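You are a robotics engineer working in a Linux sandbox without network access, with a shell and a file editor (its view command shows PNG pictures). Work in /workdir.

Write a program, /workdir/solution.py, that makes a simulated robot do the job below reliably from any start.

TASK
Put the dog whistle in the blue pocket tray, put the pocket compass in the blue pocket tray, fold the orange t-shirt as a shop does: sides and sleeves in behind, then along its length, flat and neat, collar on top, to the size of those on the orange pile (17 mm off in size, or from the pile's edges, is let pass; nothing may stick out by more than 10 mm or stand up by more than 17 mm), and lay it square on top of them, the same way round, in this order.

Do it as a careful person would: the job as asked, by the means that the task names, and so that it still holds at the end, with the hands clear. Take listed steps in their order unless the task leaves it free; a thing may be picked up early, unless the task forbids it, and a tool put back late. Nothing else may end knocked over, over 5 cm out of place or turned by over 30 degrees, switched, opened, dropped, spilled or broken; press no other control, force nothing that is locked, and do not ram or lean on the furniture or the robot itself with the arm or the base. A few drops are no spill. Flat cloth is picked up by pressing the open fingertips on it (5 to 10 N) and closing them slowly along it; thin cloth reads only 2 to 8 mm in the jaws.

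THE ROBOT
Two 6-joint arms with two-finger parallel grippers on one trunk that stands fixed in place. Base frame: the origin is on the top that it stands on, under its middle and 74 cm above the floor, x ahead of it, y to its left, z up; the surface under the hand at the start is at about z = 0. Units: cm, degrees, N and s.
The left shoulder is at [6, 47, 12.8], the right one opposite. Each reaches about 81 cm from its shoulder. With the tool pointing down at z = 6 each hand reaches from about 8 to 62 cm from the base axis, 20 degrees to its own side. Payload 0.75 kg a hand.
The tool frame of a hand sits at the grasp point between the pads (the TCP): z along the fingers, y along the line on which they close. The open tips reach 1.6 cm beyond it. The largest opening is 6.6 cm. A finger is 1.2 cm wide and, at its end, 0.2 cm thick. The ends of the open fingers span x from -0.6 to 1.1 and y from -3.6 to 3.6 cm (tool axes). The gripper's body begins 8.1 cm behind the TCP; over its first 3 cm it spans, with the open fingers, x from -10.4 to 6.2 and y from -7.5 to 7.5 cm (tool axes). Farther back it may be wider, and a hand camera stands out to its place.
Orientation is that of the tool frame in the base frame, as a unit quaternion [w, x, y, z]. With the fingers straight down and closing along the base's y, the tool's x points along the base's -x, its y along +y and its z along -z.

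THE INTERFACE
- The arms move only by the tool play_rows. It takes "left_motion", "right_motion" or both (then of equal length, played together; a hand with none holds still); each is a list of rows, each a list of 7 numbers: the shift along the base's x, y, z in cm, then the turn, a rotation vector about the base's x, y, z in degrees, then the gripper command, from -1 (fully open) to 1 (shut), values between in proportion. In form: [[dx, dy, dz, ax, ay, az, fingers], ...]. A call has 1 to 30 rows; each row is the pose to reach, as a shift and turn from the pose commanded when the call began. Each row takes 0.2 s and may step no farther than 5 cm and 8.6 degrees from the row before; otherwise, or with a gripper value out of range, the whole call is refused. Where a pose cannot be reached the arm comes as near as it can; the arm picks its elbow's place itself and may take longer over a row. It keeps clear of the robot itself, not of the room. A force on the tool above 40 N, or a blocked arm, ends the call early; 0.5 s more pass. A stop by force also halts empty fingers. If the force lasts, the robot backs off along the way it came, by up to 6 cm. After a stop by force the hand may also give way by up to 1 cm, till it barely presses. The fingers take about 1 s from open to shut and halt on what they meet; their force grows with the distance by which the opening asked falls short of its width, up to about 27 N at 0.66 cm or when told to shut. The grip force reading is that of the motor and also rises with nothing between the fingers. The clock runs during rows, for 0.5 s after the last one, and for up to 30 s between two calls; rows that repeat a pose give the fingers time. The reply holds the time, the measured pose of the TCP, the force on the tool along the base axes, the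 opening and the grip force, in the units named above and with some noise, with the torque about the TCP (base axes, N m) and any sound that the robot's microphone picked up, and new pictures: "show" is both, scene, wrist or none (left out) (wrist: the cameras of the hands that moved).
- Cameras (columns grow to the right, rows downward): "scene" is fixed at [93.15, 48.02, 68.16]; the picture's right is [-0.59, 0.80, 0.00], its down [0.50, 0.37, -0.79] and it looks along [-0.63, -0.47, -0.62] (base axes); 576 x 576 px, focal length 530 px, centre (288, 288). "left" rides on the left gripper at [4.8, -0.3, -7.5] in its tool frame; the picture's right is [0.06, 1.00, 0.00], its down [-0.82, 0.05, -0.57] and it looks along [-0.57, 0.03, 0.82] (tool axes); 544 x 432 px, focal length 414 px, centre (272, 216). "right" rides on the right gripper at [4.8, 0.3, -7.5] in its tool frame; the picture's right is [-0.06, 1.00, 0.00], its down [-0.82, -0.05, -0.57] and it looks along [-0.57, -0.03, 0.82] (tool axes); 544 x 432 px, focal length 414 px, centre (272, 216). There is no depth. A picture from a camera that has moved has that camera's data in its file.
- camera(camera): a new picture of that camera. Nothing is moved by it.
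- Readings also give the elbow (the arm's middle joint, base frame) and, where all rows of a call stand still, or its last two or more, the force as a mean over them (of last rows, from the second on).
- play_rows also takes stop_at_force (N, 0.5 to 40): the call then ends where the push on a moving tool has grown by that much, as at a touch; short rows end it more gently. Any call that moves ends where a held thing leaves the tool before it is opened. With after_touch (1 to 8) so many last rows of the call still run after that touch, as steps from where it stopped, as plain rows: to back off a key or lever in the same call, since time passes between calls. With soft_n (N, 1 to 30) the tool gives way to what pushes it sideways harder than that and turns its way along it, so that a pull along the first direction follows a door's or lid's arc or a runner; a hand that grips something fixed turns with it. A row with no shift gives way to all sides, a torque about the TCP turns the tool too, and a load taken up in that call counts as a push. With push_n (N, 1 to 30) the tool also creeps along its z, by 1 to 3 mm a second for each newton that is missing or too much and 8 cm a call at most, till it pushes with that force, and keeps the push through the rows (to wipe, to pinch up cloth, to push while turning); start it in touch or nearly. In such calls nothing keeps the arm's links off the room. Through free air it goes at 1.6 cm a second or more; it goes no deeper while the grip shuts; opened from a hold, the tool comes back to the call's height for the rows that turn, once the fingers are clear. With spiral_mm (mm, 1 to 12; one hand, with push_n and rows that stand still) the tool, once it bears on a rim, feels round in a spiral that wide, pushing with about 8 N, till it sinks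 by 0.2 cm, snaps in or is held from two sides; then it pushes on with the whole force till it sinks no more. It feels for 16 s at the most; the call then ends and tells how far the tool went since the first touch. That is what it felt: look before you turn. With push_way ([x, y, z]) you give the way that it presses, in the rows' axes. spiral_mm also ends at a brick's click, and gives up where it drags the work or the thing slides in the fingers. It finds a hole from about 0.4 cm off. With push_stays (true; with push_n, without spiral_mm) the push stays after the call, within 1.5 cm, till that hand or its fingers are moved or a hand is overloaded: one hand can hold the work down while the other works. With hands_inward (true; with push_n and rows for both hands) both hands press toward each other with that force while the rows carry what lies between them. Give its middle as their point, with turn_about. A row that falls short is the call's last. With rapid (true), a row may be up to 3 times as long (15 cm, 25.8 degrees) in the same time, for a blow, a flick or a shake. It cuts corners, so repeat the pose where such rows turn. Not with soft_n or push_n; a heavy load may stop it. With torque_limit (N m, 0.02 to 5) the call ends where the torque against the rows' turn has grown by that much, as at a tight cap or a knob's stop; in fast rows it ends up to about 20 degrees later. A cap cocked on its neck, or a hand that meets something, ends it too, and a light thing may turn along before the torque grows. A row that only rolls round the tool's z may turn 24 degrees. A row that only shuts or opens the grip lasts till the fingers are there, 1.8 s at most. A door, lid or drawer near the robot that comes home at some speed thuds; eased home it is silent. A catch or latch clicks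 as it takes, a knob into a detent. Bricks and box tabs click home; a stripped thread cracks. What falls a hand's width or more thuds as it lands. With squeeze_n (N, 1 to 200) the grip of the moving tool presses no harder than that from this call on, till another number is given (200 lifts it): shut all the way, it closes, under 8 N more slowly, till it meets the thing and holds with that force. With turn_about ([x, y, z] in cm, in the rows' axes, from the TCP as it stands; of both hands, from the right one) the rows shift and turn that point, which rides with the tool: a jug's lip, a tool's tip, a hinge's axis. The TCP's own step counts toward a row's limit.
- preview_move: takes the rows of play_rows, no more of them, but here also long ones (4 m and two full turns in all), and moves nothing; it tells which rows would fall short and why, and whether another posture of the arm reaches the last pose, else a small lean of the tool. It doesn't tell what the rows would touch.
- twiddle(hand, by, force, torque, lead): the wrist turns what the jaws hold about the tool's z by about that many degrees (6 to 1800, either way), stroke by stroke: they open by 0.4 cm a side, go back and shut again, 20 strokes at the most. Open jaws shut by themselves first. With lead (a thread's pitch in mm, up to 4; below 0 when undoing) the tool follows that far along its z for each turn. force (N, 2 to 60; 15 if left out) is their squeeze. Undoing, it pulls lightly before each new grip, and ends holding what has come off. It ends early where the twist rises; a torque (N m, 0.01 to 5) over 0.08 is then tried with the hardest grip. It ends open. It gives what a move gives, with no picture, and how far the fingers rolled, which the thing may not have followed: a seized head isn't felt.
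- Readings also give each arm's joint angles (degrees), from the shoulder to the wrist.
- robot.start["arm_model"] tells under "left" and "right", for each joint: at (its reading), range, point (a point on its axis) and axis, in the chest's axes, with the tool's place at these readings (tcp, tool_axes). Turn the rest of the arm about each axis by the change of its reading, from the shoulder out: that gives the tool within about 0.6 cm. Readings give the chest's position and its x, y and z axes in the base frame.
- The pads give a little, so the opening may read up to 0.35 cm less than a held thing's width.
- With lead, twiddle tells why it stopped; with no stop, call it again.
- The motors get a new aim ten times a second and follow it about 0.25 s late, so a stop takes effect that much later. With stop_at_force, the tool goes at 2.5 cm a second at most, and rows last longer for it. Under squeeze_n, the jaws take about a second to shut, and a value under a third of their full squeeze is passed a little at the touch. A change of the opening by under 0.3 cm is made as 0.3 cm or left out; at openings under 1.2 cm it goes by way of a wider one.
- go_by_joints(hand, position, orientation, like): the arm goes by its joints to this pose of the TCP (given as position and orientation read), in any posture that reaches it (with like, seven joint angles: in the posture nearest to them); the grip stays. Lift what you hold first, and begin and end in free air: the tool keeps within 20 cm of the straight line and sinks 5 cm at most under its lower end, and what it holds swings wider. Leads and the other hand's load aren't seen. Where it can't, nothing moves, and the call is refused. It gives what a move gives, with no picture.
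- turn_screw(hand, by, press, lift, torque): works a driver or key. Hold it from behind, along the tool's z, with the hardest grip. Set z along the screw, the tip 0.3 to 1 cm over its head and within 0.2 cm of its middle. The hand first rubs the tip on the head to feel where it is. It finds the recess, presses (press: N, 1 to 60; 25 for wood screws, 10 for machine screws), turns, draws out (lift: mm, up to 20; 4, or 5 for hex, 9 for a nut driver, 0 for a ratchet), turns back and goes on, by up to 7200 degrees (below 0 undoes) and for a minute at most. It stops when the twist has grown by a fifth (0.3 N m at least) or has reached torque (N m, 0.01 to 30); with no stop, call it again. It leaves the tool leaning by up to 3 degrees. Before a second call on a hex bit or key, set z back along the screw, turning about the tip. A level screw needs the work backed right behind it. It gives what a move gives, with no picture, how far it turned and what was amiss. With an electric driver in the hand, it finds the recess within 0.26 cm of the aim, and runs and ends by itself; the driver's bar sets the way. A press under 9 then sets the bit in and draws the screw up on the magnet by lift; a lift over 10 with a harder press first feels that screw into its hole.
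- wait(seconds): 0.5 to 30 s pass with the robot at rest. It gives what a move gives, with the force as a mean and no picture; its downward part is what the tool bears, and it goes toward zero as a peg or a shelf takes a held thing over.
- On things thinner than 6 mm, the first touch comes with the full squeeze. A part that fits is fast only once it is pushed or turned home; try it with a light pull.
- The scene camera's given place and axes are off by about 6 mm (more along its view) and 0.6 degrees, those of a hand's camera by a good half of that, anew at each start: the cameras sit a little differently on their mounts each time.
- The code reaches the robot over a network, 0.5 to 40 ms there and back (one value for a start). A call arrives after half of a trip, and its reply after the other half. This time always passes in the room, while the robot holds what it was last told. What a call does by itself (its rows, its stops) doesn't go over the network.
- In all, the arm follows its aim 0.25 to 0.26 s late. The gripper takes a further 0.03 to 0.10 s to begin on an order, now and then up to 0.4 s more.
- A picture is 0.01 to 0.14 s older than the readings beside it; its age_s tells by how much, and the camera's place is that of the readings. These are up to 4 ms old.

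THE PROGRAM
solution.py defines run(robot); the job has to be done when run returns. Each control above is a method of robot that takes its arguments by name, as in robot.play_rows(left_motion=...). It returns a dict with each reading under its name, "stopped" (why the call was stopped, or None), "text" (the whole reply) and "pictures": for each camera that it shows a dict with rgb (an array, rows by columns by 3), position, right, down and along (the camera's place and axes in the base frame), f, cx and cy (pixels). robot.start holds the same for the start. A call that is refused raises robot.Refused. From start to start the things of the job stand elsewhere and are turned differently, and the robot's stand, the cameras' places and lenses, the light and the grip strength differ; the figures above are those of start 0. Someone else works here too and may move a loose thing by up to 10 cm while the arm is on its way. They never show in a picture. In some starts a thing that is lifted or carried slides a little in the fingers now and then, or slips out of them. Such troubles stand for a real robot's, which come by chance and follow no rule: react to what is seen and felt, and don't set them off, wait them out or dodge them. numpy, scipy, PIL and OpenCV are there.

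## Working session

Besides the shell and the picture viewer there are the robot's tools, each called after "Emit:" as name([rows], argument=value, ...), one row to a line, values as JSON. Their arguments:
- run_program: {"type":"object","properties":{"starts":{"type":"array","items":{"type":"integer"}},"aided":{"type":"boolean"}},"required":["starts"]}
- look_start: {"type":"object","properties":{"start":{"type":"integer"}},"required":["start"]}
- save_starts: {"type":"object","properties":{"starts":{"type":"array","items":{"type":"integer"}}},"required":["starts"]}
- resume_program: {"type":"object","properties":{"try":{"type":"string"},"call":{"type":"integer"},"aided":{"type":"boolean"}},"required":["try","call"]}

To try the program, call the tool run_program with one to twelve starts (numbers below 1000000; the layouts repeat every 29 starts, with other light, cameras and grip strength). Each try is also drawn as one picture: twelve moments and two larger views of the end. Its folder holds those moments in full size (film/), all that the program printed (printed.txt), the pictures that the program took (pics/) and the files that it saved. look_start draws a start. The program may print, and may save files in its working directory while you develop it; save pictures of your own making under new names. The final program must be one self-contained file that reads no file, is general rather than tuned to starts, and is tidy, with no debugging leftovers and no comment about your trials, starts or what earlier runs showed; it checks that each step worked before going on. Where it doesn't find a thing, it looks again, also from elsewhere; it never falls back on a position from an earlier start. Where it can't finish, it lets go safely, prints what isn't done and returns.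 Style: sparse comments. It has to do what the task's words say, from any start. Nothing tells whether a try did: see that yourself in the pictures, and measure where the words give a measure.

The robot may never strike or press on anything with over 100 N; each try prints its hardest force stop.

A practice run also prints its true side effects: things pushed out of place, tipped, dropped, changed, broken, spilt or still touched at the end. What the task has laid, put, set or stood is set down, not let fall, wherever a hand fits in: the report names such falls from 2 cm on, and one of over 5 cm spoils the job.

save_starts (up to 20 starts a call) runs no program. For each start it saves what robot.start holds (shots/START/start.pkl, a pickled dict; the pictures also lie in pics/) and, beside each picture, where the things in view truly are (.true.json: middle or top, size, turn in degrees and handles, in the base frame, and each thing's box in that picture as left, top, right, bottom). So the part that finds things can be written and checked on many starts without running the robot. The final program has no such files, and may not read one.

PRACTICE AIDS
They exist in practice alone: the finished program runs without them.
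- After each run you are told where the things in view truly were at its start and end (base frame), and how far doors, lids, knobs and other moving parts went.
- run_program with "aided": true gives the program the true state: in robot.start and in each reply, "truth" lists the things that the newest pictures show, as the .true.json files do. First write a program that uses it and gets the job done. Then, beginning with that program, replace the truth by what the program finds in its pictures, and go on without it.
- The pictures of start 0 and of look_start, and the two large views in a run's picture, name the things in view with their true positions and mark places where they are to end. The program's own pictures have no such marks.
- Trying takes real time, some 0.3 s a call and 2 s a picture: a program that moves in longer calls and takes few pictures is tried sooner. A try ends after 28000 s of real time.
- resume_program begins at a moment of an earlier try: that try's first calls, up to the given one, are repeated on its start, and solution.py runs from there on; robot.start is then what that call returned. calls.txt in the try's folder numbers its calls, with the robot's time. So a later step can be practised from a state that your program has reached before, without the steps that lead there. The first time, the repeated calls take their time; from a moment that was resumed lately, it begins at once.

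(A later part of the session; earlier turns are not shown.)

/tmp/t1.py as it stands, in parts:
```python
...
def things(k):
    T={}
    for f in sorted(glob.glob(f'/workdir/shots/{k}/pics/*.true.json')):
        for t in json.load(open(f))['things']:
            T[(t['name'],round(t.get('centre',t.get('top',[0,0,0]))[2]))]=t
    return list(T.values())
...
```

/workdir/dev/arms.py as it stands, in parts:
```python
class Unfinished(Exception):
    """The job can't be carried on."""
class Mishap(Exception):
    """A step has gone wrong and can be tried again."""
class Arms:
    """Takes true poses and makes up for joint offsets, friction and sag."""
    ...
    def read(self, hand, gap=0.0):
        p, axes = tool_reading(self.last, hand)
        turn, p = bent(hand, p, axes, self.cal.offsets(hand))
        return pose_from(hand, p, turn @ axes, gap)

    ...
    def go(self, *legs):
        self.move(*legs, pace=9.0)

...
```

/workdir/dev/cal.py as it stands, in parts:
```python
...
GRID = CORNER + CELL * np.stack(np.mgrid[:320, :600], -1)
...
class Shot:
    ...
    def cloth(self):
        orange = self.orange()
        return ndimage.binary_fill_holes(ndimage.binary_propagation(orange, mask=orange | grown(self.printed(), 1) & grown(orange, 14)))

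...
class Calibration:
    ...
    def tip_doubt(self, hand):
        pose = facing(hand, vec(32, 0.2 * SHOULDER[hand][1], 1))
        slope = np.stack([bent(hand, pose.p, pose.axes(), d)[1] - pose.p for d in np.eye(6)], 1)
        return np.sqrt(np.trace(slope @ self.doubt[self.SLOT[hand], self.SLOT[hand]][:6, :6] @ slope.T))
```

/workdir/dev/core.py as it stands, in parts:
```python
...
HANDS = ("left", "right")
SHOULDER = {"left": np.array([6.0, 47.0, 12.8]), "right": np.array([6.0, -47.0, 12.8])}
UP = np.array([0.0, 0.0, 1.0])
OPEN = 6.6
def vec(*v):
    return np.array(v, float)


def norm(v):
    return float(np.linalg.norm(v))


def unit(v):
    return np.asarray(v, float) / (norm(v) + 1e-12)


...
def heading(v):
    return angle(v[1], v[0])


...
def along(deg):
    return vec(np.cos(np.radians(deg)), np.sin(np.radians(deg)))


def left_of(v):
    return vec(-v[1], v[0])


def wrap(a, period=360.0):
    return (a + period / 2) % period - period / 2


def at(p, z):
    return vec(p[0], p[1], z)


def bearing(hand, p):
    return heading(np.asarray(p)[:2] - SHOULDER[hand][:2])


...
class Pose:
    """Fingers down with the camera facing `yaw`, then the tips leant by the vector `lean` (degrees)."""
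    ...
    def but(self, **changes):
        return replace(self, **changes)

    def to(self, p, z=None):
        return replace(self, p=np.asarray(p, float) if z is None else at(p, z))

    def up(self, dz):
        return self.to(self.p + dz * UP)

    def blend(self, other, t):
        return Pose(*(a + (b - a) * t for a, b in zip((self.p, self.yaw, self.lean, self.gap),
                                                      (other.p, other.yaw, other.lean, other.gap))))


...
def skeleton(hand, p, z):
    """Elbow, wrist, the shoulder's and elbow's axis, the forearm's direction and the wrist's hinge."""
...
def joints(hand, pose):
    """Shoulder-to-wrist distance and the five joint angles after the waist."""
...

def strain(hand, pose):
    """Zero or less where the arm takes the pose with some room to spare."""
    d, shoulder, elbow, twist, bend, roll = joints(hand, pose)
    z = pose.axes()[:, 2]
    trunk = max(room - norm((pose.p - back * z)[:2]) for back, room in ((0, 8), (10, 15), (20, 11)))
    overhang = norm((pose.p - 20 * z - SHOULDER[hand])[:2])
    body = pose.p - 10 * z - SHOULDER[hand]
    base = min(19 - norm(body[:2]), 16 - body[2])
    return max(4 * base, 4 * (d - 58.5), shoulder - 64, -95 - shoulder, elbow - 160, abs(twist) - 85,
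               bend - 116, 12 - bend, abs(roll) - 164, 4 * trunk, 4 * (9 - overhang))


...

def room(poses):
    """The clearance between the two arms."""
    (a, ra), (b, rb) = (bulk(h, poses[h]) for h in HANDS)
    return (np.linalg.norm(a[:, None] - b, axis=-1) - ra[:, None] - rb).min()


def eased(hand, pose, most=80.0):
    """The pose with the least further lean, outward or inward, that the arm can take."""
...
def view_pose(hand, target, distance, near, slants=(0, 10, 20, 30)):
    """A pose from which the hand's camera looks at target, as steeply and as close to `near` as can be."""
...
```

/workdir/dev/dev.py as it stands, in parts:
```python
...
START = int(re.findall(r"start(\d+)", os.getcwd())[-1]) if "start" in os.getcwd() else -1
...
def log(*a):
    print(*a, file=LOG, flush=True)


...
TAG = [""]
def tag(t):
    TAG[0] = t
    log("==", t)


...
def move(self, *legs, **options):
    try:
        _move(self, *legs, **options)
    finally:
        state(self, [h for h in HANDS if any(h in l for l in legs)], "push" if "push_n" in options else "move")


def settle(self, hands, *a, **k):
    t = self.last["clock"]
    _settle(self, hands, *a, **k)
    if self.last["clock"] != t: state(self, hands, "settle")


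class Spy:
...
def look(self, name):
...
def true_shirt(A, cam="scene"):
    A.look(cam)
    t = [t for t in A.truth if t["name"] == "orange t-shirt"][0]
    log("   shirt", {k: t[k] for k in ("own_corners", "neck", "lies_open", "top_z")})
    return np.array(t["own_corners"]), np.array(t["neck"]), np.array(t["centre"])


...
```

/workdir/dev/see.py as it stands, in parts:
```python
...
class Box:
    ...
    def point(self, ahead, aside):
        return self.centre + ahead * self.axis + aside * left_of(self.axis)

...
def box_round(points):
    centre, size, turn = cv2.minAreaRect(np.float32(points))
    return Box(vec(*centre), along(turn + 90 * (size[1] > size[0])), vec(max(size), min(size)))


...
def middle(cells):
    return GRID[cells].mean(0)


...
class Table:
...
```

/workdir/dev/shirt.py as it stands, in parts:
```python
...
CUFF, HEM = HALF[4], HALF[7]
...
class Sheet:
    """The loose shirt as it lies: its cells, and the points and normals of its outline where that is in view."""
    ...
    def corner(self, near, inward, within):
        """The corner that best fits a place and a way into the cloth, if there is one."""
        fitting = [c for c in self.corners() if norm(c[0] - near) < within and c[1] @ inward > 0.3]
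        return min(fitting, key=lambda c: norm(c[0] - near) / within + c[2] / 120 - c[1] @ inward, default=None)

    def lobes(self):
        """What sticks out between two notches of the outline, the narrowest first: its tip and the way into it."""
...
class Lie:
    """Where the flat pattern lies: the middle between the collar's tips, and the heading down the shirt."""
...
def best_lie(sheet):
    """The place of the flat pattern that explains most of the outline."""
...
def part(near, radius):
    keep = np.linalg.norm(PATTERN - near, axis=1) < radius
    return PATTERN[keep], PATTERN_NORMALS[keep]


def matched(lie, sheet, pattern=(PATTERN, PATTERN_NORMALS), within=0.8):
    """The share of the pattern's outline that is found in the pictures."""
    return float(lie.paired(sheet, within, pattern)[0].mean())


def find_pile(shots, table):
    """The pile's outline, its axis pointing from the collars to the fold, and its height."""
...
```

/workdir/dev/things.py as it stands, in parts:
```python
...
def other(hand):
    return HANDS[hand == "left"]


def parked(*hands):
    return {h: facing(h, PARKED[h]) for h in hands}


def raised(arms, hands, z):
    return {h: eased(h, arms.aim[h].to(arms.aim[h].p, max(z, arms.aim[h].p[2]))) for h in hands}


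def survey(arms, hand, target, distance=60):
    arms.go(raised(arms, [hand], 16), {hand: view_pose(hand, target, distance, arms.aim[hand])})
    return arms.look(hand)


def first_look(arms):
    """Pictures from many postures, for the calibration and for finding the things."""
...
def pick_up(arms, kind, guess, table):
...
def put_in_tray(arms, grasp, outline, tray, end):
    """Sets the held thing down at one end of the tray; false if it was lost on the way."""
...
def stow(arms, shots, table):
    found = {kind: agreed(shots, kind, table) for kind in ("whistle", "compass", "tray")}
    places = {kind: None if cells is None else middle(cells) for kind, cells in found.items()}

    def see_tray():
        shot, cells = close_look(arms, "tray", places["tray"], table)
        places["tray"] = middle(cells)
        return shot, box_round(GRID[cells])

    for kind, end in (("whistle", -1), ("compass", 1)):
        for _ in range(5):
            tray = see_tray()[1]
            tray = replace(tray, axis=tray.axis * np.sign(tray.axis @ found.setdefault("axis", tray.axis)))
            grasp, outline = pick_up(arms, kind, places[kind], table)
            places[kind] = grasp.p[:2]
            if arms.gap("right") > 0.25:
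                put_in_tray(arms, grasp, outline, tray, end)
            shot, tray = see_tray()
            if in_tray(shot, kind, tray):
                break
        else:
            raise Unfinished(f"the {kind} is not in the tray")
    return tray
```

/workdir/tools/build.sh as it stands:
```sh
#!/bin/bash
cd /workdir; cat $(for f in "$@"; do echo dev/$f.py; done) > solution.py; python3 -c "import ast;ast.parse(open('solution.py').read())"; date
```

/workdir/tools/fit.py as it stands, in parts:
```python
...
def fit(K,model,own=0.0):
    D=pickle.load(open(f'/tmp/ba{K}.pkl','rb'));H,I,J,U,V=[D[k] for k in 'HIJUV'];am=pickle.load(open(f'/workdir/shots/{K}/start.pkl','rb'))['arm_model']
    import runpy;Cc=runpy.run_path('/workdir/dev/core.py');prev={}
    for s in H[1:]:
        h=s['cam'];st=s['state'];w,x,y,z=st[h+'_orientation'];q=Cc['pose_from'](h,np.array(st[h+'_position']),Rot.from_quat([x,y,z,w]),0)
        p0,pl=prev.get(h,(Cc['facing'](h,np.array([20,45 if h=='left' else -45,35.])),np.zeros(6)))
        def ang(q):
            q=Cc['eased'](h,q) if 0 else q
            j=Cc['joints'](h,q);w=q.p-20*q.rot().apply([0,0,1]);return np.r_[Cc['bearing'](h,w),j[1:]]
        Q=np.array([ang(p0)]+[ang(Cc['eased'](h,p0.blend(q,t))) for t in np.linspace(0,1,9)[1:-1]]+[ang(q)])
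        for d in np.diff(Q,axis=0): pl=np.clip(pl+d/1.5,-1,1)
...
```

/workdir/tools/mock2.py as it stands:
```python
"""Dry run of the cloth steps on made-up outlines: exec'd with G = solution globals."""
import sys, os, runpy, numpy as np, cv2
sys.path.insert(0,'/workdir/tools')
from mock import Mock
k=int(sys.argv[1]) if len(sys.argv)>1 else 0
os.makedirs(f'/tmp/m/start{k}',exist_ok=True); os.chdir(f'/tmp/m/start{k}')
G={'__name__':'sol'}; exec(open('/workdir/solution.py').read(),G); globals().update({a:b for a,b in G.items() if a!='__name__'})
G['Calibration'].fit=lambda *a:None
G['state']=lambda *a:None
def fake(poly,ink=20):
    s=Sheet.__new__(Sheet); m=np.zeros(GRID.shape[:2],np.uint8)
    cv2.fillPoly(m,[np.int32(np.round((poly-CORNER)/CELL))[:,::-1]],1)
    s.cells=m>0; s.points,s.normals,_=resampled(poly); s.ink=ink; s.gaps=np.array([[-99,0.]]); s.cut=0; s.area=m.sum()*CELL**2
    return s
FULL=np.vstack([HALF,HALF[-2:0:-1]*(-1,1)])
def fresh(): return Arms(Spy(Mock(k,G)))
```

```bash
cd /workdir; cp dev/cloth.py dev/cloth_014.py; cp dev/fold.py dev/fold_014.py; python - <<'E'
import re
s=open('dev/core.py').read()
a=s.index('def strain(hand, pose):'); b=s.index('def room(poses):')
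s=s[:a]+'''BALLS = np.array([(0, 0, -3), (-7, 0, -12), (0, -4, -11), (0, 4, -11), (4, 0, -9), (-2, 0, -16)])
RADII = np.r_[4, 4.5, 4.5, 4.5, 3.5, 5, [4] * 10]
BODY = np.array([(-10.4, 0, -8.1), (6.2, 0, -8.1), *product((-2, 2), (-7.5, 7.5), [-8.1])])


def bulk(hand, pose):
    """The centres of balls that cover the hand and the arm."""
    axes = pose.axes()
    elbow, wrist = skeleton(hand, pose.p, axes[:, 2])[:2]
    arm = np.vstack([wrist + np.outer(np.arange(6) / 5, elbow - wrist), np.outer(np.arange(4) / 3, elbow)])
    return np.vstack([pose.p + BALLS @ axes.T, SHOULDER[hand] + arm])


def cramp(hand, pose):
    """How much nearer than it should the hand comes to the trunk, and to its own arm's base."""
    balls = bulk(hand, pose)
    base = np.minimum(RADII[:6] + 9 - np.hypot(*(balls[:6] - SHOULDER[hand]).T[:2]), 21 - balls[:6, 2])
    return (RADII + 3 - np.hypot(*balls.T[:2])).max(), base.max()


def strain(hand, pose):
    """Zero or less where the arm takes the pose with some room to spare."""
    d, shoulder, elbow, twist, bend, roll = joints(hand, pose)
    axes = pose.axes()
    overhang = norm((pose.p - 20 * axes[:, 2] - SHOULDER[hand])[:2])
    lowest = pose.p[2] + (BODY @ axes[2]).min()
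    return max(4 * max(cramp(hand, pose)), 4 * (d - 58.5), shoulder - 64, -95 - shoulder, elbow - 160, abs(twist) - 85,
               bend - 116, 12 - bend, abs(roll) - 164, 4 * (9 - overhang), 4 * (1.2 - lowest))


'''+s[b:]
s=s.replace('''    (a, ra), (b, rb) = (bulk(h, poses[h]) for h in HANDS)
    return (np.linalg.norm(a[:, None] - b, axis=-1) - ra[:, None] - rb).min()''','''    a, b = (bulk(h, poses[h]) for h in HANDS)
    return (np.linalg.norm(a[:, None] - b, axis=-1) - RADII[:, None] - RADII).min()''')
open('dev/core.py','w').write(s)
E
cat > dev/cloth.py <<'E'


TIPS = 1.6


@dataclass(frozen=True)
class Grip:
    """A pinch at the cloth's edge: one fingertip stands `depth` inside the edge, the other on the table."""
    edge: np.ndarray
    inward: np.ndarray
    depth: float = 2.8
    skew: float = 60.0

    def held(self):
        return self.edge + self.depth * self.inward

    def closing(self, pose):
        """The way along which the fingers close, pointing into the cloth."""
        way = left_of(along(pose.yaw))
        return way * np.sign(way @ self.inward)

    def askew(self, pose, way):
        return wrap(heading(self.closing(pose)) - heading(way), 180)


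def tips_of(pose):
    return pose.p + TIPS * pose.axes()[:, 2]


def posed(tips, yaw, lean, gap=0.0):
    pose = Pose(tips, yaw, vec(*lean), gap)
    return pose.to(tips - TIPS * pose.axes()[:, 2])


def above(hand, pose, height):
    return eased(hand, pose.up(height))


def clear_of_each_other(choices):
    """From each hand's costed poses the cheapest that leave room between the arms, or None."""
    ranked = [sorted(found, key=lambda f: f[0])[:50] for found in choices.values()]
    for choice in sorted(product(*ranked), key=lambda c: sum(f[0] for f in c)):
        poses = {h: f[1] for h, f in zip(choices, choice)}
        if len(poses) == 1 or (room(poses) > 2 and room({h: above(h, q, 9) for h, q in poses.items()}) > 2):
            return poses
    return None


def pinch_choices(hand, grip, then, flip):
    b, gap = bearing(hand, grip.edge), grip.depth + 1.0
    for skew, half_turn in product(np.arange(-grip.skew, grip.skew + 1, 10), (90, 270)):
        closing = along(heading(grip.inward) + skew)
        yaw = b + wrap(heading(closing) + half_turn - b)
        askew = 0 if flip is None else wrap(heading(closing) - heading(flip), 180)
        awkward = (skew / (25 if flip is None else 50)) ** 2 + (askew / 35) ** 2 + 0.004 * abs(yaw - b)
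        awkward += 0.2 * max(0, abs(yaw + then - 2 * askew - b) - 130)
        for lean in range(-30, 49, 6):
            pose = posed(at(grip.held() - gap / 2 * closing, 0.01 * abs(lean)), yaw, lean * along(yaw), gap)
            effort = max(strain(hand, pose), strain(hand, pose.to(pose.p + at(gap / 2 * closing, 0))), 0)
            if effort <= 2:
                yield effort + awkward + (lean / 25) ** 2, pose


def pinch_poses(grips, then=0.0, flip=None):
    """Poses with both fingertips on the table, from which the cloth can be turned by `then` and flipped along `flip`."""
    return clear_of_each_other({h: list(pinch_choices(h, g, then, flip)) for h, g in grips.items()})


def come_down(arms, poses):
    idle = [h for h in HANDS if h not in poses and arms.aim[h].gap > 0]
    arms.go(raised(arms, [*poses, *idle], 14), parked(*idle, *(h for h in poses if len(poses) > 1 and arms.aim[h].p[2] > 33)) or {},
            {h: above(h, q, 9) for h, q in poses.items()}, {**{h: q.up(2.8) for h, q in poses.items()}, "pace": 3.5})
    arms.settle(poses, 0.35, (1, 1, 0))


def pinch(arms, grips, poses):
    """Presses the open fingertips down and closes the outer one up to the one that stands on the cloth."""
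    if poses is None:
        raise Mishap("the cloth is out of reach")
    come_down(arms, poses)
    shut = {h: q.to(q.p + at(SHIFT * q.gap * grips[h].closing(q), 0)).but(gap=0) for h, q in poses.items()}
    arms.move({h: q.up(0.1) for h, q in poses.items()}, {**poses, "rows": 3}, {h: poses[h].blend(q, 0.3).but(gap=0) for h, q in shut.items()},
              {**shut, "rows": 2}, shut, push_n=6, push_way=[0, 0, -1])
    check_hold(arms, poses)


SHIFT = 0.4


def check_hold(arms, hands):
    if min(arms.gap(h) for h in hands) < 0.05:
        raise Mishap("a hand has no cloth in it")


def tipped(hand, tips, yaw, lean=(0.0, 0.0), gap=0.0):
    """The pose that has the fingertips at a point; the hand leans as far as it must to keep clear and to reach."""
    pose = posed(tips, yaw, lean, gap)
    for k, post in enumerate((vec(0, 0), SHOULDER[hand][:2])):
        for _ in range(16):
            if cramp(hand, pose)[k] > 0:
                pose = posed(tips, yaw, pose.lean + 3 * unit(post - tips[:2]), gap)
    return posed(tips, yaw, eased(hand, pose).lean, gap)


def guided(arms, tracks, turns=None, leans=None):
    """Legs that take the fingertips along their tracks while the hands turn and change over to the given leans."""
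    def pose(hand, tips, t):
        now = arms.aim[hand]
        return tipped(hand, tips, now.yaw + t * (turns or {}).get(hand, 0), (1 - t) * now.lean + t * (leans or {}).get(hand, vec(0, 0)))
    count = len(next(iter(tracks.values())))
    return [{h: pose(h, track[i], (i + 1) / count) for h, track in tracks.items()} for i in range(count)]


def abreast(middles, across, span):
    """Tracks for both hands, `span` apart on either side of a middle track."""
    across = np.broadcast_to(across, (len(middles), 2))
    return {h: [p + at(side * span / 2 * a, 0) for p, a in zip(middles, across)] for h, side in zip(HANDS, (1, -1))}


def release_choices(hand, tips, yaw, inward):
    for tilt, side in product((35, 25, 15, 0, -15, -30), range(-48, 49, 6)):
        pose = posed(tips, yaw, tilt * inward + side * left_of(inward))
        effort = max(strain(hand, pose), strain(hand, pose.to(pose.p - at(2 * inward, -0.5))), 0)
        if effort <= 2:
            yield effort + (35 - tilt) / 12 + (side / 25) ** 2, pose


def release_poses(ends, yaws, inwards):
    """Poses that point the fingers toward the cloth as far as can be, so that what they hold falls flat."""
    return clear_of_each_other({h: list(release_choices(h, ends[h], yaws[h], inwards[h])) for h in ends})


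def let_go(arms, ways, stroke=2.5, gap=1.8):
    """Opens each hand a little while it strokes on along its way, and lifts it."""
    def leg(on, up):
        return {h: tipped(h, tips_of(arms.aim[h]) + at(on * way, up), arms.aim[h].yaw, arms.aim[h].lean, gap) for h, way in ways.items()}
    arms.move(leg(0, 0), {**leg(stroke, 0.6), "rows": 2}, leg(stroke, 9))


def hoist(arms, middle, across, span, leans=None, twists=None):
    """Lifts the cloth between the hands till it hangs below `middle`, with the line between them along `across`."""
    left, right = (tips_of(arms.aim[h]) for h in HANDS)
    start, turn = (left + right) / 2, wrap(heading(across) - heading(left - right))
    steps = np.linspace(0, 1, 6)[1:]
    middles = [at(start + t * (middle - start), start[2] + t ** 0.7 * (middle - start)[2]) for t in steps]
    widths = [(1 - t) * norm(left - right) / span + t for t in steps]
    tracks = abreast(middles, [w * along(heading(left - right) + t * turn) for t, w in zip(steps, widths)], span)
    arms.move(*guided(arms, tracks, {h: turn + (twists or {}).get(h, 0) for h in HANDS}, leans), pace=4.4)
    check_hold(arms, HANDS)


ARC = ((1, 1), (0.83, 0.9), (0.64, 0.75), (0.42, 0.55), (0.22, 0.35), (0.08, 0.16), (0, 0))


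def sweep(end, way, height, travel):
    """Points of a track that comes down to `end` from `height` above it and `travel` before it."""
    return [end + at(-back * travel * way, up * height) for back, up in ARC]


def give_up_hold(arms):
    """Lowers whatever is held to the table's middle and lets it go."""
    held = [h for h in HANDS if arms.aim[h].gap == 0 and arms.gap(h) > 0.05 and arms.aim[h].p[2] > 6]
    for h in HANDS:
        if h not in held:
            arms.move({h: arms.aim[h].but(gap=4)}, {h: raised(arms, [h], 14)[h].but(gap=4)})
            arms.go(parked(h))
    if held:
        tips = {h: tips_of(arms.aim[h]) for h in held}
        shift = vec(28, 10) - np.mean(list(tips.values()), 0)[:2]
        arms.move(*[{h: tipped(h, at(p[:2] + shift, z or p[2]), arms.aim[h].yaw, arms.aim[h].lean) for h, p in tips.items()} for z in (None, 2.5)])
        let_go(arms, {h: vec(0, 0) for h in held})


@dataclass(frozen=True)
class Site:
    pile: Box
    front: float
    right: float


def free_side(pile, tray):
    """The least y at which cloth lies clear of the pile and the tray."""
    return max(box.point(*(box.size / 2 * (a, b)))[1] for box in (pile, tray) for a in (-1, 1) for b in (-1, 1))


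def look_over(arms, site, centre, distance=64):
    """The loose shirt, seen from above and again wherever a finger or the picture's edge cuts it off."""
    shots = []
    for hand in ("left", "right", "left"):
        hand = hand if centre[1] < 20 else "left"
        arms.go(raised(arms, HANDS, 12), {**parked(other(hand)), hand: view_pose(hand, centre, distance, arms.aim[hand])})
        shots.append(arms.look(hand))
        sheet = Sheet(shots, site.pile)
        if sheet.area > 100 and sheet.cut < 1.5:
            break
        centre = np.median(sheet.gaps, 0) if sheet.area > 100 else vec(32, 30 - 20 * len(shots))
        distance = 50
    if sheet.area < 100:
        raise Unfinished("the t-shirt is not to be seen")
    return sheet


def lay_crosswise(arms, site, span):
    """Hangs the shirt up between the hands and lays it down trailing, toward the trunk."""
    track = sweep(vec(19, max(site.right + 4, -13) + span / 2, 1), vec(-1, 0), 35, 37)
    hoist(arms, track[0], vec(0, 1), span)
    arms.move(*guided(arms, abreast(track[1:], vec(0, 1), span)), pace=4.4)
    check_hold(arms, HANDS)
    let_go(arms, {"left": vec(0, 1), "right": vec(0, -1)})


def take(arms, grips, then=0.0, flip=None):
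    poses = pinch_poses(grips, then, flip)
    pinch(arms, grips, poses)
    return poses


def shake_out(arms, site, end):
    """Trails the shirt from one end, takes the far tip as well and lays it down stretched between the two."""
    take(arms, {"left": Grip(*end[:2], 3.2)})
    goal = vec(min(34, site.front - 20), 52, 2.5)
    track = sweep(goal, vec(0, 1), 51, 56)
    start = tips_of(arms.aim["left"])
    arms.move(*guided(arms, {"left": [at(0.7 * start + 0.3 * track[0], 30), *track]}), pace=4.4)
    tag('bundle')
    bundle = Sheet([survey(arms, "right", vec(goal[0], 14), 56)], site.pile)
    check_hold(arms, ["left"])
    tips = bundle.corners() if bundle.area > 50 else []
    if not tips:
        raise Mishap("the far tip is not to be seen")
    tip, inward, _ = max(tips, key=lambda c: norm(c[0] - goal[:2]))
    take(arms, {"right": Grip(tip, inward)})
    lay_crosswise(arms, site, min(45, norm(tip - goal[:2]) + 4))


def cuff_of(sheet, lie, side, within=8):
    across, down = lie.axes() * [[side], [1]]
    return sheet.corner(lie.place(CUFF * (side, 1)), -across, within)


def hem_of(sheet, lie, side, within=6):
    across, down = lie.axes() * [[side], [1]]
    return sheet.corner(lie.place(HEM * (side, 1)), -unit(across + down), within)


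def by_hand(corners, depth=2.8):
    """Grips for two corners, the left hand taking the one that lies nearer to it."""
    if any(c is None for c in corners):
        return None
    corners = sorted(corners, key=lambda c: norm(c[0] - SHOULDER["left"][:2]) - norm(c[0] - SHOULDER["right"][:2]))
    return {h: Grip(*c[:2], depth) for h, c in zip(HANDS, corners)}


def turn_needed(grips):
    return wrap(90 - heading(grips["left"].edge - grips["right"].edge))


def lay_by_cuffs(arms, site, sheet, lie):
    grips = by_hand([cuff_of(sheet, lie, side, 9) for side in (1, -1)])
    poses = grips and norm(grips["left"].edge - grips["right"].edge) > 36 and pinch_poses(grips, turn_needed(grips))
    if poses:
        pinch(arms, grips, poses)
        lay_crosswise(arms, site, 45)
    return bool(poses)


def flat_hem(sheet, lie):
    """Grips for the hem's corners, if the lower body lies flat."""
    grips = by_hand([hem_of(sheet, lie, side, 8) for side in (1, -1)])
    if grips and matched(lie, sheet, part(vec(0, 43), 20)) > 0.55 and 27 < norm(grips["left"].edge - grips["right"].edge) < 35:
        return grips
    return None


def lay_by_hem(arms, site, grips):
    """Lifts the shirt by its hem and lays it down on its other face, the hem by the trunk."""
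    line = grips["left"].held() - grips["right"].held()
    poses = take(arms, grips, turn_needed(grips), left_of(line))
    twists = {h: -grips[h].askew(q, left_of(line)) for h, q in poses.items()}
    y, span = max(6, site.right + 23), norm(line) + 1.2
    hoist(arms, vec(58, y, 46), vec(0, 1), span, twists=twists)
    tag('hang'); arms.look('scene')
    tracks = abreast([vec(58, y, 42.5), *sweep(vec(14.5, y, 0.8), vec(-1, 0), 37.5, 42)], vec(0, 1), span)
    inwards = {h: along(twists[h]) for h in HANDS}
    ends = release_poses({h: t[-1] for h, t in tracks.items()}, {h: arms.aim[h].yaw + twists[h] for h in HANDS}, inwards)
    arms.move(*guided(arms, tracks, twists, ends and {h: q.lean for h, q in ends.items()}), pace=4.8)
    check_hold(arms, HANDS)
    peek(arms, HANDS)
    let_go(arms, {h: -way for h, way in inwards.items()}, 2.0)
E
cat > dev/fold.py <<'E'


def page_turn(start, end, rise=0.7, count=8):
    """A track over a fold line, low enough not to lift what stays on the table."""
    height = rise * norm((end - start)[:2]) / 2 + 0.6
    return [start + (end - start) * (1 - np.cos(a)) / 2 + height * np.sin(a) * UP for a in np.linspace(0, np.pi, count + 1)[1:]]


def mirrored(v, normal):
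    return v - 2 * (v @ normal) * normal


def fold_over(arms, grips, line, way, height=1.0, spread=0.0):
    """Turns what the hands pinch over the line through the point `line` that runs across `way`; false if they can't."""
    poses = pinch_poses(grips, flip=way)
    if not poses:
        return False
    centre = np.mean([g.held() for g in grips.values()], 0)
    ends = {h: at(line + mirrored(g.held() + spread * unit(g.held() - centre) - line, way), height) for h, g in grips.items()}
    turns = {h: -2 * grips[h].askew(q, way) for h, q in poses.items()}
    inwards = {h: mirrored(grips[h].closing(q), way) for h, q in poses.items()}
    final = release_poses(ends, {h: q.yaw + turns[h] for h, q in poses.items()}, inwards)
    if not final:
        return False
    log('* fold', {h: (round(q.yaw), q.lean.round(), round(turns[h]), final[h].lean.round()) for h, q in poses.items()})
    pinch(arms, grips, poses)
    peek(arms, grips)
    tracks = {h: page_turn(at(grips[h].held() + spread * unit(grips[h].held() - centre), 0.3), end) for h, end in ends.items()}
    arms.move(*guided(arms, tracks, turns, {h: q.lean for h, q in final.items()}), pace=3.2)
    arms.settle(poses, 0.4, (1, 1, 0))
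    check_hold(arms, poses)
    peek(arms, grips)
    let_go(arms, {h: -inward for h, inward in inwards.items()}, 2.0)
    return True


def fold_side(arms, sheet, lie, side, half, both=True):
    """Folds one side with its sleeve over the back."""
    across, down = lie.axes() * [[side], [1]]
    sleeve = [c for c in sheet.corners() if (c[0] - lie.top) @ down < 26 and (c[0] - lie.top) @ across > 16]
    points = sheet.outline(1)[0]
    points = points[(points - lie.top) @ down < 26]
    cuff = max(sleeve, key=lambda c: c[0] @ (across - 0.3 * down), default=(points[(points @ across).argmax()], -across))
    hem = hem_of(sheet, lie, side)
    if hem is None:
        raise Mishap("the side does not lie flat")
    own, line = HANDS[int(across[1] < 0)], lie.top + half * across
    cuff, hem = Grip(*cuff[:2]), Grip(hem[0], -unit(across + down))
    if both and fold_over(arms, {own: cuff, other(own): hem}, line, -across):
        return
    for grip in (hem, cuff):
        if not any(fold_over(arms, {h: grip}, line, -across) for h in (own, other(own))):
            raise Mishap("the side is out of reach")
        tag('step'); arms.look('scene')


def strip_of(sheet, down):
    """The box round the cloth, with its axis near `down`."""
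    box = box_round(GRID[sheet.cells])
    if abs(box.axis @ down) < 0.7:
        box = Box(box.centre, left_of(box.axis), box.size[::-1])
    return replace(box, axis=box.axis * np.sign(box.axis @ down))


def reach_of(sheet, box, aside=None, ahead=None):
    """The least and greatest extent of the cloth along the box at `aside`, or across it at `ahead`."""
    local = box.local(GRID[sheet.cells])
    k, place = (1, aside) if ahead is None else (0, ahead)
    run = local[np.abs(local[:, k] - place) < 1, 1 - k]
    if not len(run):
        raise Mishap("the shirt is not folded straight")
    return np.percentile(run, 0.5), np.percentile(run, 99.5)


def fold_length(arms, sheet, strip, length=22.2):
    """Folds the hem up to the shoulders."""
    down, grips = strip.axis, {}
    for h, edge, side in zip(HANDS, reach_of(sheet, strip, ahead=strip.size[0] / 2 - 4), (1, -1)):
        aside = edge + 2.4 * side
        grips[h] = Grip(strip.point(reach_of(sheet, strip, aside)[1], aside), -down, 3.0, 10)
    if not fold_over(arms, grips, strip.point(length - strip.size[0] / 2, 0), -down, 2.0, 0.6):
        raise Mishap("the hem is out of reach")


def on_edge(tip, yaw, inward, tilt, gap):
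    """The tilted pose that has the lower fingertip at a point."""
    return posed(tip + gap / 2 * at(np.cos(np.radians(tilt)) * inward, np.sin(np.radians(tilt))), yaw, tilt * inward, gap)


def scoop(arms, edges, inwards, yaw, tilt, gap, depth):
    """Slides a finger of each hand along the table under an edge and closes on it."""
    outside, inside = ({h: on_edge(at(edges[h] + d * inwards[h], 0), yaw, inwards[h], tilt, gap) for h in HANDS} for d in (-1.5, depth))
    log('* scoop strain', [round(strain(h, q[h])) for q in (outside, inside) for h in HANDS])
    come_down(arms, outside)
    arms.move({h: q.up(0.1) for h, q in outside.items()}, {**outside, "rows": 4}, {**inside, "pace": 0.8}, inside, push_n=3, push_way=[0, 0, -1])
    peek(arms, HANDS)
    arms.move({h: arms.aim[h].but(gap=0) for h in HANDS})
    peek(arms, HANDS)
    check_hold(arms, HANDS)


def lay_on_pile(arms, sheet, packet, pile, style, behind=5.5):
    """Takes all layers from both sides behind the shoulders, and lays the packet over on to the pile."""
    down, ahead = packet.axis, behind - packet.size[0] / 2
    across = -left_of(down)
    sides = reach_of(sheet, packet, ahead=ahead)
    edges, inwards = dict(zip(HANDS, (packet.point(ahead, s) for s in sides))), {"left": -across, "right": across}
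    tilt, gap, depth = style
    if depth > 0:
        scoop(arms, edges, inwards, heading(-down), tilt, gap, depth)
    else:
        poses = {h: on_edge(at(edges[h] - 1.0 * inwards[h], 0), heading(-down), inwards[h], tilt, gap) for h in HANDS}
        log('* pinch strain', [round(strain(h, poses[h])) for h in HANDS])
        come_down(arms, poses)
        arms.move({h: q.up(0.1) for h, q in poses.items()}, {**poses, "rows": 4}, push_n=7, push_way=[0, 0, -1])
        peek(arms, HANDS)
        shut = {h: posed(at(edges[h] + (0.8 * gap - 1.5) * inwards[h], 0), q.yaw, q.lean) for h, q in poses.items()}
        arms.move({h: poses[h].blend(q, 0.25).but(gap=0) for h, q in shut.items()}, {**shut, "rows": 3}, shut, push_n=7, push_way=[0, 0, -1])
        peek(arms, HANDS)
        check_hold(arms, HANDS)
    left, right = (tips_of(arms.aim[h]) for h in HANDS)
    span, hang = sides[1] - sides[0] - 4.5, packet.size[0] - behind
    log('* span', span, norm(left - right))
    rolls = {"left": -90, "right": 90}
    hoist(arms, at((left + right)[:2] / 2 + 0.7 * hang * down, hang + 6.5), across, span, {h: 35 * way for h, way in inwards.items()}, rolls)
    across = left_of(pile.axis)
    inwards = {"left": -across, "right": across}
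    track = sweep(at(pile.point(ahead, 0), 4.2 + 1.5), -pile.axis, hang + 0.5, hang + 2.5)
    hoist(arms, track[0], across, span, {h: 35 * way for h, way in inwards.items()})
    peek(arms, HANDS)
    arms.move(*guided(arms, abreast(track[1:], across, span), rolls, {h: 28 * way for h, way in inwards.items()}), pace=3.2)
    arms.settle(HANDS, 0.4, (1, 1, 0))
    check_hold(arms, HANDS)
    peek(arms, HANDS)
    let_go(arms, {h: -way for h, way in inwards.items()}, 4.5, 2.6)


def slide_pile(arms, pile, goal, top=4.2):
    """Presses the open fingertips on the pile and steers it over the table."""
    turn = wrap(heading(goal.axis) - heading(pile.axis))
    start, end = (tipped("right", at(box.point(2, 1), top), heading(pile.axis) + t, gap=OPEN) for box, t in ((pile, 0), (goal, turn)))
    end = posed(tips_of(end), end.yaw, start.lean, OPEN)
    come_down(arms, {"right": start})
    arms.move({"right": start.up(0.1)}, {"right": start, "rows": 4}, {"right": end, "pace": 1.5}, {"right": end}, push_n=5, push_way=[0, 0, -1])
    arms.go(raised(arms, ["right"], 18))
E
cat >> dev/dev.py <<'E'


def peek(arms, hands):
    old = TAG[0]
    TAG[0] = 'peek'
    for h in (*hands, 'scene'):
        arms.look(h)
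    TAG[0] = old
E
cat > dev/e15.py <<'E'

ORDER = [0, 5, 6, 9, 10, 11, 16, 21, 22, 25, 26, 2]
K = ORDER.index(START % 29) if START % 29 in ORDER else 0


def see(A, site, name, centre, distance=64):
    tag(name)
    sheet = look_over(A, site, centre, distance)
    true_shirt(A)
    return sheet


def flatten(A, site, centre):
    rng, cuffs = np.random.default_rng(1), 0
    for attempt in range(4):
        sheet = see(A, site, f'flat{attempt}', centre, 64 if attempt else 46)
        lie = best_lie(sheet)
        log('* area', round(sheet.area), 'cut', round(sheet.cut), 'ink', round(sheet.ink), 'lie', lie.top, round(lie.turn), 'match', round(matched(lie, sheet), 2), 't', A.last['clock'])
        centre = vec(32, 12)
        try:
            hem = attempt and flat_hem(sheet, lie)
            if hem and abs(wrap(lie.turn)) < 60:
                log('* hem lay')
                lay_by_hem(A, site, hem)
                return
            if cuffs < 2 and not hem and sheet.ink < 10 and matched(lie, sheet) > 0.33 and lay_by_cuffs(A, site, sheet, lie):
                log('* cuffs')
                cuffs += 1
                continue
            cuffs = 0
            ends = sheet.lobes()[:1] if attempt == 0 else [c for c in (cuff_of(sheet, lie, s) for s in (1, -1)) if c is not None and matched(lie, sheet) > 0.33]
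            ends = [e for e in ends if pinch_poses({'left': Grip(*e[:2])})] or [e for e in sheet.corners() if pinch_poses({'left': Grip(*e[:2])})]
            end = min(ends, key=lambda e: e[0][1]) if hem or sheet.ink >= 10 else ends[rng.integers(len(ends))]
            log('* shake', end[0])
            shake_out(A, site, end)
        except Mishap as e:
            log('* MISHAP', e)
            give_up_hold(A)
    raise Unfinished('not flat')


def pile_truth(A):
    A.look('scene')
    T = sorted([t for t in A.truth if t['name'].startswith('folded')], key=lambda t: -t['centre'][2])
    return Box(vec(*T[0]["centre"][:2]), along(T[0]["yaw"] - 90), vec(22.9, 18.9))


def folding(A, site, pile):
    sheet = see(A, site, 'spread', vec(33, 8))
    lie = best_lie(sheet)
    log('* spread', round(sheet.area), 'ink', round(sheet.ink), 'lie', lie.top, round(lie.turn), 'match', round(matched(lie, sheet), 2))
    if abs(wrap(lie.turn - 180)) > 25:
        return
    for n, side in enumerate((-1, 1)):
        fold_side(A, sheet, lie, side, 9.45, K % 3 == 0)
        sheet = see(A, site, f'side{n}', vec(33, 8))
    strip = strip_of(sheet, lie.axes()[1])
    log('* strip', strip, sheet.area)
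    fold_length(A, sheet, strip)
    sheet = see(A, site, 'packet', strip.point(-10, 0), 46)
    packet = strip_of(sheet, strip.axis)
    log('* packet', packet, sheet.area)
    home = pile_truth(A)
    goal = Box(vec(27.5, packet.centre[1] - 23), vec(1, 0), home.size)
    slide_pile(A, home, goal)
    pile = pile_truth(A)
    log('* pile', pile)
    lay_on_pile(A, sheet, packet, pile, [(45, 3.2, 2.5), (48, 4.0, 3.5), (18, 4.6, 0), (30, 4.6, 0)][K % 4])
    tag('piled')
    A.go(raised(A, HANDS, 16), parked(*HANDS))
    survey(A, 'right', pile.centre, 45)
    true_shirt(A)
    slide_pile(A, pile, home, 5.6)
    tag('back')
    survey(A, 'right', home.centre, 45)
    true_shirt(A)


def trial(robot):
    A = Arms(Spy(robot))
    tag('cal')
    shots = first_look(A)
    log('errors', A.cal.errors, np.round([A.cal.tip_doubt(h) for h in HANDS], 2))
    table = Table(shots)
    pile = find_pile(shots, table)
    pile = replace(pile, axis=pile.axis * np.sign(pile.axis[0]))
    tag('stow')
    tray = stow(A, shots, table)
    site = Site(pile, table.edge, free_side(pile, tray))
    log('*', site)
    flatten(A, site, middle(Sheet([s for s in shots if s.cam.p[2] > 35], pile).cells))
    folding(A, site, pile)
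E
python - <<'E'
s=open('/workdir/dev/things.py').read()
s=s.replace('''            grasp, outline = pick_up(arms, kind, places[kind], table)
            places[kind] = grasp.p[:2]
            if arms.gap("right") > 0.25:
                put_in_tray(arms, grasp, outline, tray, end)
''','''            try:
                grasp, outline = pick_up(arms, kind, places[kind], table)
                places[kind] = grasp.p[:2]
                if arms.gap("right") > 0.25:
                    put_in_tray(arms, grasp, outline, tray, end)
            except Mishap:
                places[kind] = arms.aim["right"].p[:2]
''')
open('/workdir/dev/things.py','w').write(s)
E
tools/build.sh core cal arms see things shirt cloth fold dev e15
cat > /tmp/t15.py <<'E'
exec(open('/workdir/tools/mock2.py').read())
import time
G['peek']=lambda *a:None
G['Arms'].look=lambda *a:None
def attempt(name,f):
    t=time.time()
    try: f(); print(name,'ok',round(time.time()-t,1))
    except Exception as e: print(name,'FAILED',repr(e))
for yc in (6,10,13):
    print('=== yc',yc)
    site=Site(Box(vec(28,-27),vec(1,0),vec(22.9,18.9)),61,yc-23)
    A=fresh();lie=Lie(vec(5.5,yc+2),2);sh=fake(lie.place(FULL))
    attempt('hem',lambda:lay_by_hem(A,site,flat_hem(sh,lie)))
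    for both in (True,False):
        A=fresh();lie=Lie(vec(55,yc),181);sh=fake(lie.place(FULL))
        for side in(-1,1): attempt(f'side{side}{both}',lambda:fold_side(A,sh,lie,side,9.45,both))
    sh=fake(lie.place([(-9.45,0),(9.45,0),(9.45,43),(-9.45,43)]))
    attempt('length',lambda:fold_length(A,sh,strip_of(sh,lie.axes()[1])))
    sh=fake(lie.place([(-9.45,0),(9.45,0),(9.45,22.9),(-9.45,22.9)]))
    goal=Box(vec(27.5,yc-23),vec(1,0),vec(22.9,18.9))
    attempt('slide',lambda:slide_pile(A,Box(vec(24,-28),along(-15),goal.size),goal))
    for style in [(45, 3.2, 2.5), (18, 4.6, 0), (30, 4.6, 0)]:
        attempt(f'pile{style}',lambda:lay_on_pile(A,sh,strip_of(sh,lie.axes()[1]),goal,style))
E
OMP_NUM_THREADS=1 python /tmp/t15.py 2>&1 | grep -v '^== ' | cut -c1-220 | awk '/strain (left|right)/{n++; if(n>1) next} !/strain (left|right)/{n=0} {print}' | sed 's/array//g'
```

```text
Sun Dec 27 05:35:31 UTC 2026
=== yc 6
hem ok 2.4
* fold {'right': (5, ([0., 0.]), -8, ([ 8., 30.])), 'left': (-14, ([ 0., -0.]), 30, ([ 15., -32.]))}
   strain left 4 [ 14.1 -10.7   4.4] [ 60.  57.  33.  -1.  90. -68.]
side-1True ok 1.9
* fold {'left': (0, ([ 0., -0.]), 3, ([6., 0.])), 'right': (246, ([12., 27.]), -130, ([13.,  7.]))}
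side1True FAILED Mishap('the arms would meet')
* fold {'right': (166, ([-0.,  0.]), 30, ([ -2., -16.]))}
* fold {'right': (5, ([0., 0.]), -8, ([ 8., 30.]))}
side-1False ok 2.1
* fold {'left': (-164, ([-0., -0.]), -30, ([-3., 37.]))}
* fold {'left': (0, ([ 0., -0.]), 3, ([6., 0.]))}
side1False ok 1.6
* fold {'left': (-99, ([ -4., -24.]), 20, ([-11., -21.])), 'right': (91, ([-0., 18.]), 0, ([15., 18.]))}
length ok 1.2
slide ok 0.1
* scoop strain [-6, -6, -6, -6]
* span 14.494859966549043 10.9014505182699
   strain right 5 [ 21.6 -25.1   6. ] [  24.  -15.  146.   35.   39. -169.]
pile(45, 3.2, 2.5) ok 0.7
* pinch strain [-26, 1]
   strain right 5 [50.  -2.5  5.1] [60. 58. 31. 13. 80. 38.]
* span 14.494859966549043 14.359065921826096
   strain right 5 [ 21.6 -25.    6.1] [  23.  -16.  147.   37.   37. -169.]
pile(18, 4.6, 0) ok 0.7
* pinch strain [-18, -10]
* span 14.494859966549043 14.59165450562592
   strain right 4 [ 21.6 -25.1   6.1] [  23.  -16.  147.   37.   37. -168.]
pile(30, 4.6, 0) ok 0.7
=== yc 10
hem ok 1.8
* fold {'right': (5, ([0., 0.]), -8, ([32., 28.])), 'left': (-14, ([ 0., -0.]), 30, ([ 15., -32.]))}
side-1True ok 1.5
* fold {'left': (0, ([ 0., -0.]), 3, ([11., 16.])), 'right': (76, ([ 9., 35.]), -150, ([13., 10.]))}
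side1True FAILED Mishap('the arms would meet')
* fold {'right': (166, ([-0.,  0.]), 30, ([ 10., -13.]))}
   strain right 4 [13.5  5.9 13.7] [  57.   39.   48.   -9.   93. -111.]
* fold {'right': (5, ([0., 0.]), -8, ([32., 28.]))}
   strain right 5 [13.5  5.9 15.7] [  58.   38.   47.   -9.   94. -112.]
side-1False ok 1.6
* fold {'left': (-164, ([-0., -0.]), -30, ([ 8., 34.]))}
* fold {'left': (0, ([ 0., -0.]), 3, ([11., 16.]))}
side1False ok 1.6
* fold {'left': (-89, ([  0., -18.]), 0, ([-15., -18.])), 'right': (101, ([-5., 24.]), -20, ([ 6., 36.]))}
length ok 1.1
slide ok 0.1
* scoop strain [-6, -6, -6, -6]
* span 14.494859966549043 10.723562311769802
   strain right 3 [ 21.5 -21.2   5.9] [  24.  -12.  144.   39.   31. -167.]
pile(45, 3.2, 2.5) ok 0.6
* pinch strain [-26, 12]
   strain right 15 [49.9  1.5  5.1] [62. 68. 11. 13. 88. 43.]
* span 14.494859966549043 14.637291969146258
   strain right 7 [49.3  1.8  4.3] [60. 62. 25. 14. 76. 38.]
pile(18, 4.6, 0) ok 0.7
* pinch strain [-18, 0]
   strain right 3 [50.   1.1  5.4] [59. 57. 35. 24. 70. 34.]
* span 14.494859966549043 14.718394102888519
pile(30, 4.6, 0) ok 0.7
=== yc 13
   strain right 4 [56.5 -3.3 45.8] [ 60.  31.  32.  -3.  38. -48.]
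hem ok 1.8
* fold {'right': (-14, ([ 0., -0.]), 30, ([0., 0.]))}
* fold {'left': (-25, ([ 33., -15.]), 52, ([ 16., -31.]))}
   strain left 3 [ 40.9 -11.4   7.9] [ 59.  56.  35.  26.  61. -48.]
side-1True ok 3.3
* fold {'left': (0, ([ 0., -0.]), 3, ([17., 26.])), 'right': (76, ([12., 47.]), -150, ([ 6., 33.]))}
side1True ok 1.7
* fold {'right': (-14, ([ 0., -0.]), 30, ([0., 0.]))}
* fold {'left': (-25, ([ 33., -15.]), 52, ([ 16., -31.]))}
   strain left 3 [ 40.9 -11.4   7.9] [ 59.  56.  35.  26.  61. -48.]
side-1False ok 2.1
* fold {'left': (16, ([0., 0.]), -30, ([ 8., 34.]))}
* fold {'left': (0, ([ 0., -0.]), 3, ([17., 26.]))}
side1False ok 1.6
* fold {'left': (-89, ([  0., -18.]), 0, ([-15., -12.])), 'right': (101, ([-5., 24.]), -20, ([20., 27.]))}
length ok 1.1
slide ok 0.1
* scoop strain [-6, -6, -6, 2]
   strain right 4 [49.6  6.7  2.8] [59. 64. 34. 39. 57. 26.]
* span 14.494859966549043 10.630763145952452
   strain right 3 [ 21.7 -22.6   7.7] [  24.  -17.  145.   38.   35. -167.]
pile(45, 3.2, 2.5) ok 0.7
* pinch strain [-26, 20]
   strain right 23 [50.1  4.4  5.1] [64. 69. 11. 12. 88. 45.]
* span 14.494859966549043 14.56853271888652
   strain right 15 [49.5  5.   3.3] [62. 70. 11. 13. 80. 43.]
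pile(18, 4.6, 0) ok 0.8
* pinch strain [-18, 8]
   strain right 11 [50.3  3.7  5.4] [61. 69. 11. 22. 80. 41.]
* span 14.494859966549043 14.855947142603934
   strain right 3 [49.2  4.5  4.1] [59. 59. 35. 24. 62. 32.]
pile(30, 4.6, 0) ok 0.8
```

```bash
cd /workdir; python - <<'E'
s=open('dev/cloth.py').read()
s=s.replace('''        for lean in range(-30, 49, 6):
            pose = posed(at(grip''','''        for lean in range(-30, 49, 6) if abs(askew) < 62 else ():
            pose = posed(at(grip''')
open('dev/cloth.py','w').write(s)
s=open('dev/fold.py').read()
s=s.replace('''def on_edge(tip, yaw, inward, tilt, gap):
    """The tilted pose that has the lower fingertip at a point."""
    return posed(tip + gap / 2 * at(np.cos(np.radians(tilt)) * inward, np.sin(np.radians(tilt))), yaw, tilt * inward, gap)
''','''def on_edge(hand, tip, yaw, inward, tilt, gap):
    """The tilted pose that has the lower fingertip at a point."""
    tips = tip + gap / 2 * at(np.cos(np.radians(tilt)) * inward, np.sin(np.radians(tilt)))
    poses = [posed(tips, yaw, tilt * inward + lean * along(yaw), gap) for lean in sorted(range(-20, 41, 4), key=abs)]
    return min(poses, key=lambda q: max(strain(hand, q), strain(hand, q.to(q.p + at(4 * inward, 0))), 0))
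''')
s=s.replace('''    outside, inside = ({h: on_edge(at(edges[h] + d * inwards[h], 0), yaw, inwards[h], tilt, gap) for h in HANDS} for d in (-1.5, depth))
''','''    outside = {h: on_edge(h, at(edges[h] - 1.5 * inwards[h], 0), yaw, inwards[h], tilt, gap) for h in HANDS}
    inside = {h: q.to(q.p + at((depth + 1.5) * inwards[h], 0)) for h, q in outside.items()}
''')
s=s.replace("poses = {h: on_edge(at(","poses = {h: on_edge(h, at(")
s=s.replace("span, hang = sides[1] - sides[0] - 4.5, packet","span, hang = min(sides[1] - sides[0] - 4.0, norm(left - right) + 2), packet")
s=s.replace('''across, span), rolls, {h: 28''','''across, span), {h: 0.8 * r for h, r in rolls.items()}, {h: 28''')
s=s.replace('''    if both and fold_over(''','''    if both and side < 0 and fold_over(''')
open('dev/fold.py','w').write(s)
s=open('dev/e15.py').read()
s=s.replace("(30, 4.6, 0)]","(35, 4.6, 2.0)]").replace("K % 3 == 0","K % 3 != 0")
open('dev/e15.py','w').write(s)
E
tools/build.sh core cal arms see things shirt cloth fold dev e15; sed -i 's/(30, 4.6, 0)/(35, 4.6, 2.0)/; s/for both in (True,False)/for both in (True,)/' /tmp/t15.py
OMP_NUM_THREADS=1 python /tmp/t15.py 2>&1 | grep -v '^== \|^\* fold\|^\* span' | cut -c1-220 | awk '/strain (left|right)/{n++; if(n>1) next} !/strain (left|right)/{n=0} {print}' | sed 's/array//g'
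```

```text
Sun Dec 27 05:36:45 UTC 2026
=== yc 6
hem ok 1.7
   strain left 4 [ 14.1 -10.7   4.4] [ 60.  57.  33.  -1.  90. -68.]
side-1True ok 1.3
side1True ok 1.4
length ok 1.1
slide ok 0.1
* scoop strain [-6, -6, -6, -6]
pile(45, 3.2, 2.5) ok 0.7
* pinch strain [-26, -12]
pile(18, 4.6, 0) ok 0.7
* scoop strain [-15, -15, -15, -8]
pile(35, 4.6, 2.0) ok 0.7
=== yc 10
hem ok 1.5
side-1True ok 1.2
side1True ok 1.4
length ok 1.1
slide ok 0.1
* scoop strain [-6, -6, -6, -6]
pile(45, 3.2, 2.5) ok 0.7
* pinch strain [-26, -13]
pile(18, 4.6, 0) ok 0.7
* scoop strain [-15, -11, -15, -2]
pile(35, 4.6, 2.0) ok 0.7
=== yc 13
   strain right 4 [56.5 -3.3 45.8] [ 60.  31.  32.  -3.  38. -48.]
hem ok 1.5
   strain left 3 [ 40.9 -11.4   7.9] [ 59.  56.  35.  26.  61. -48.]
side-1True ok 2.6
side1True ok 1.6
length ok 1.4
slide ok 0.1
* scoop strain [-6, -5, -6, -3]
pile(45, 3.2, 2.5) ok 0.7
* pinch strain [-26, -10]
pile(18, 4.6, 0) ok 0.7
* scoop strain [-15, -12, -15, -5]
pile(35, 4.6, 2.0) ok 0.7
```

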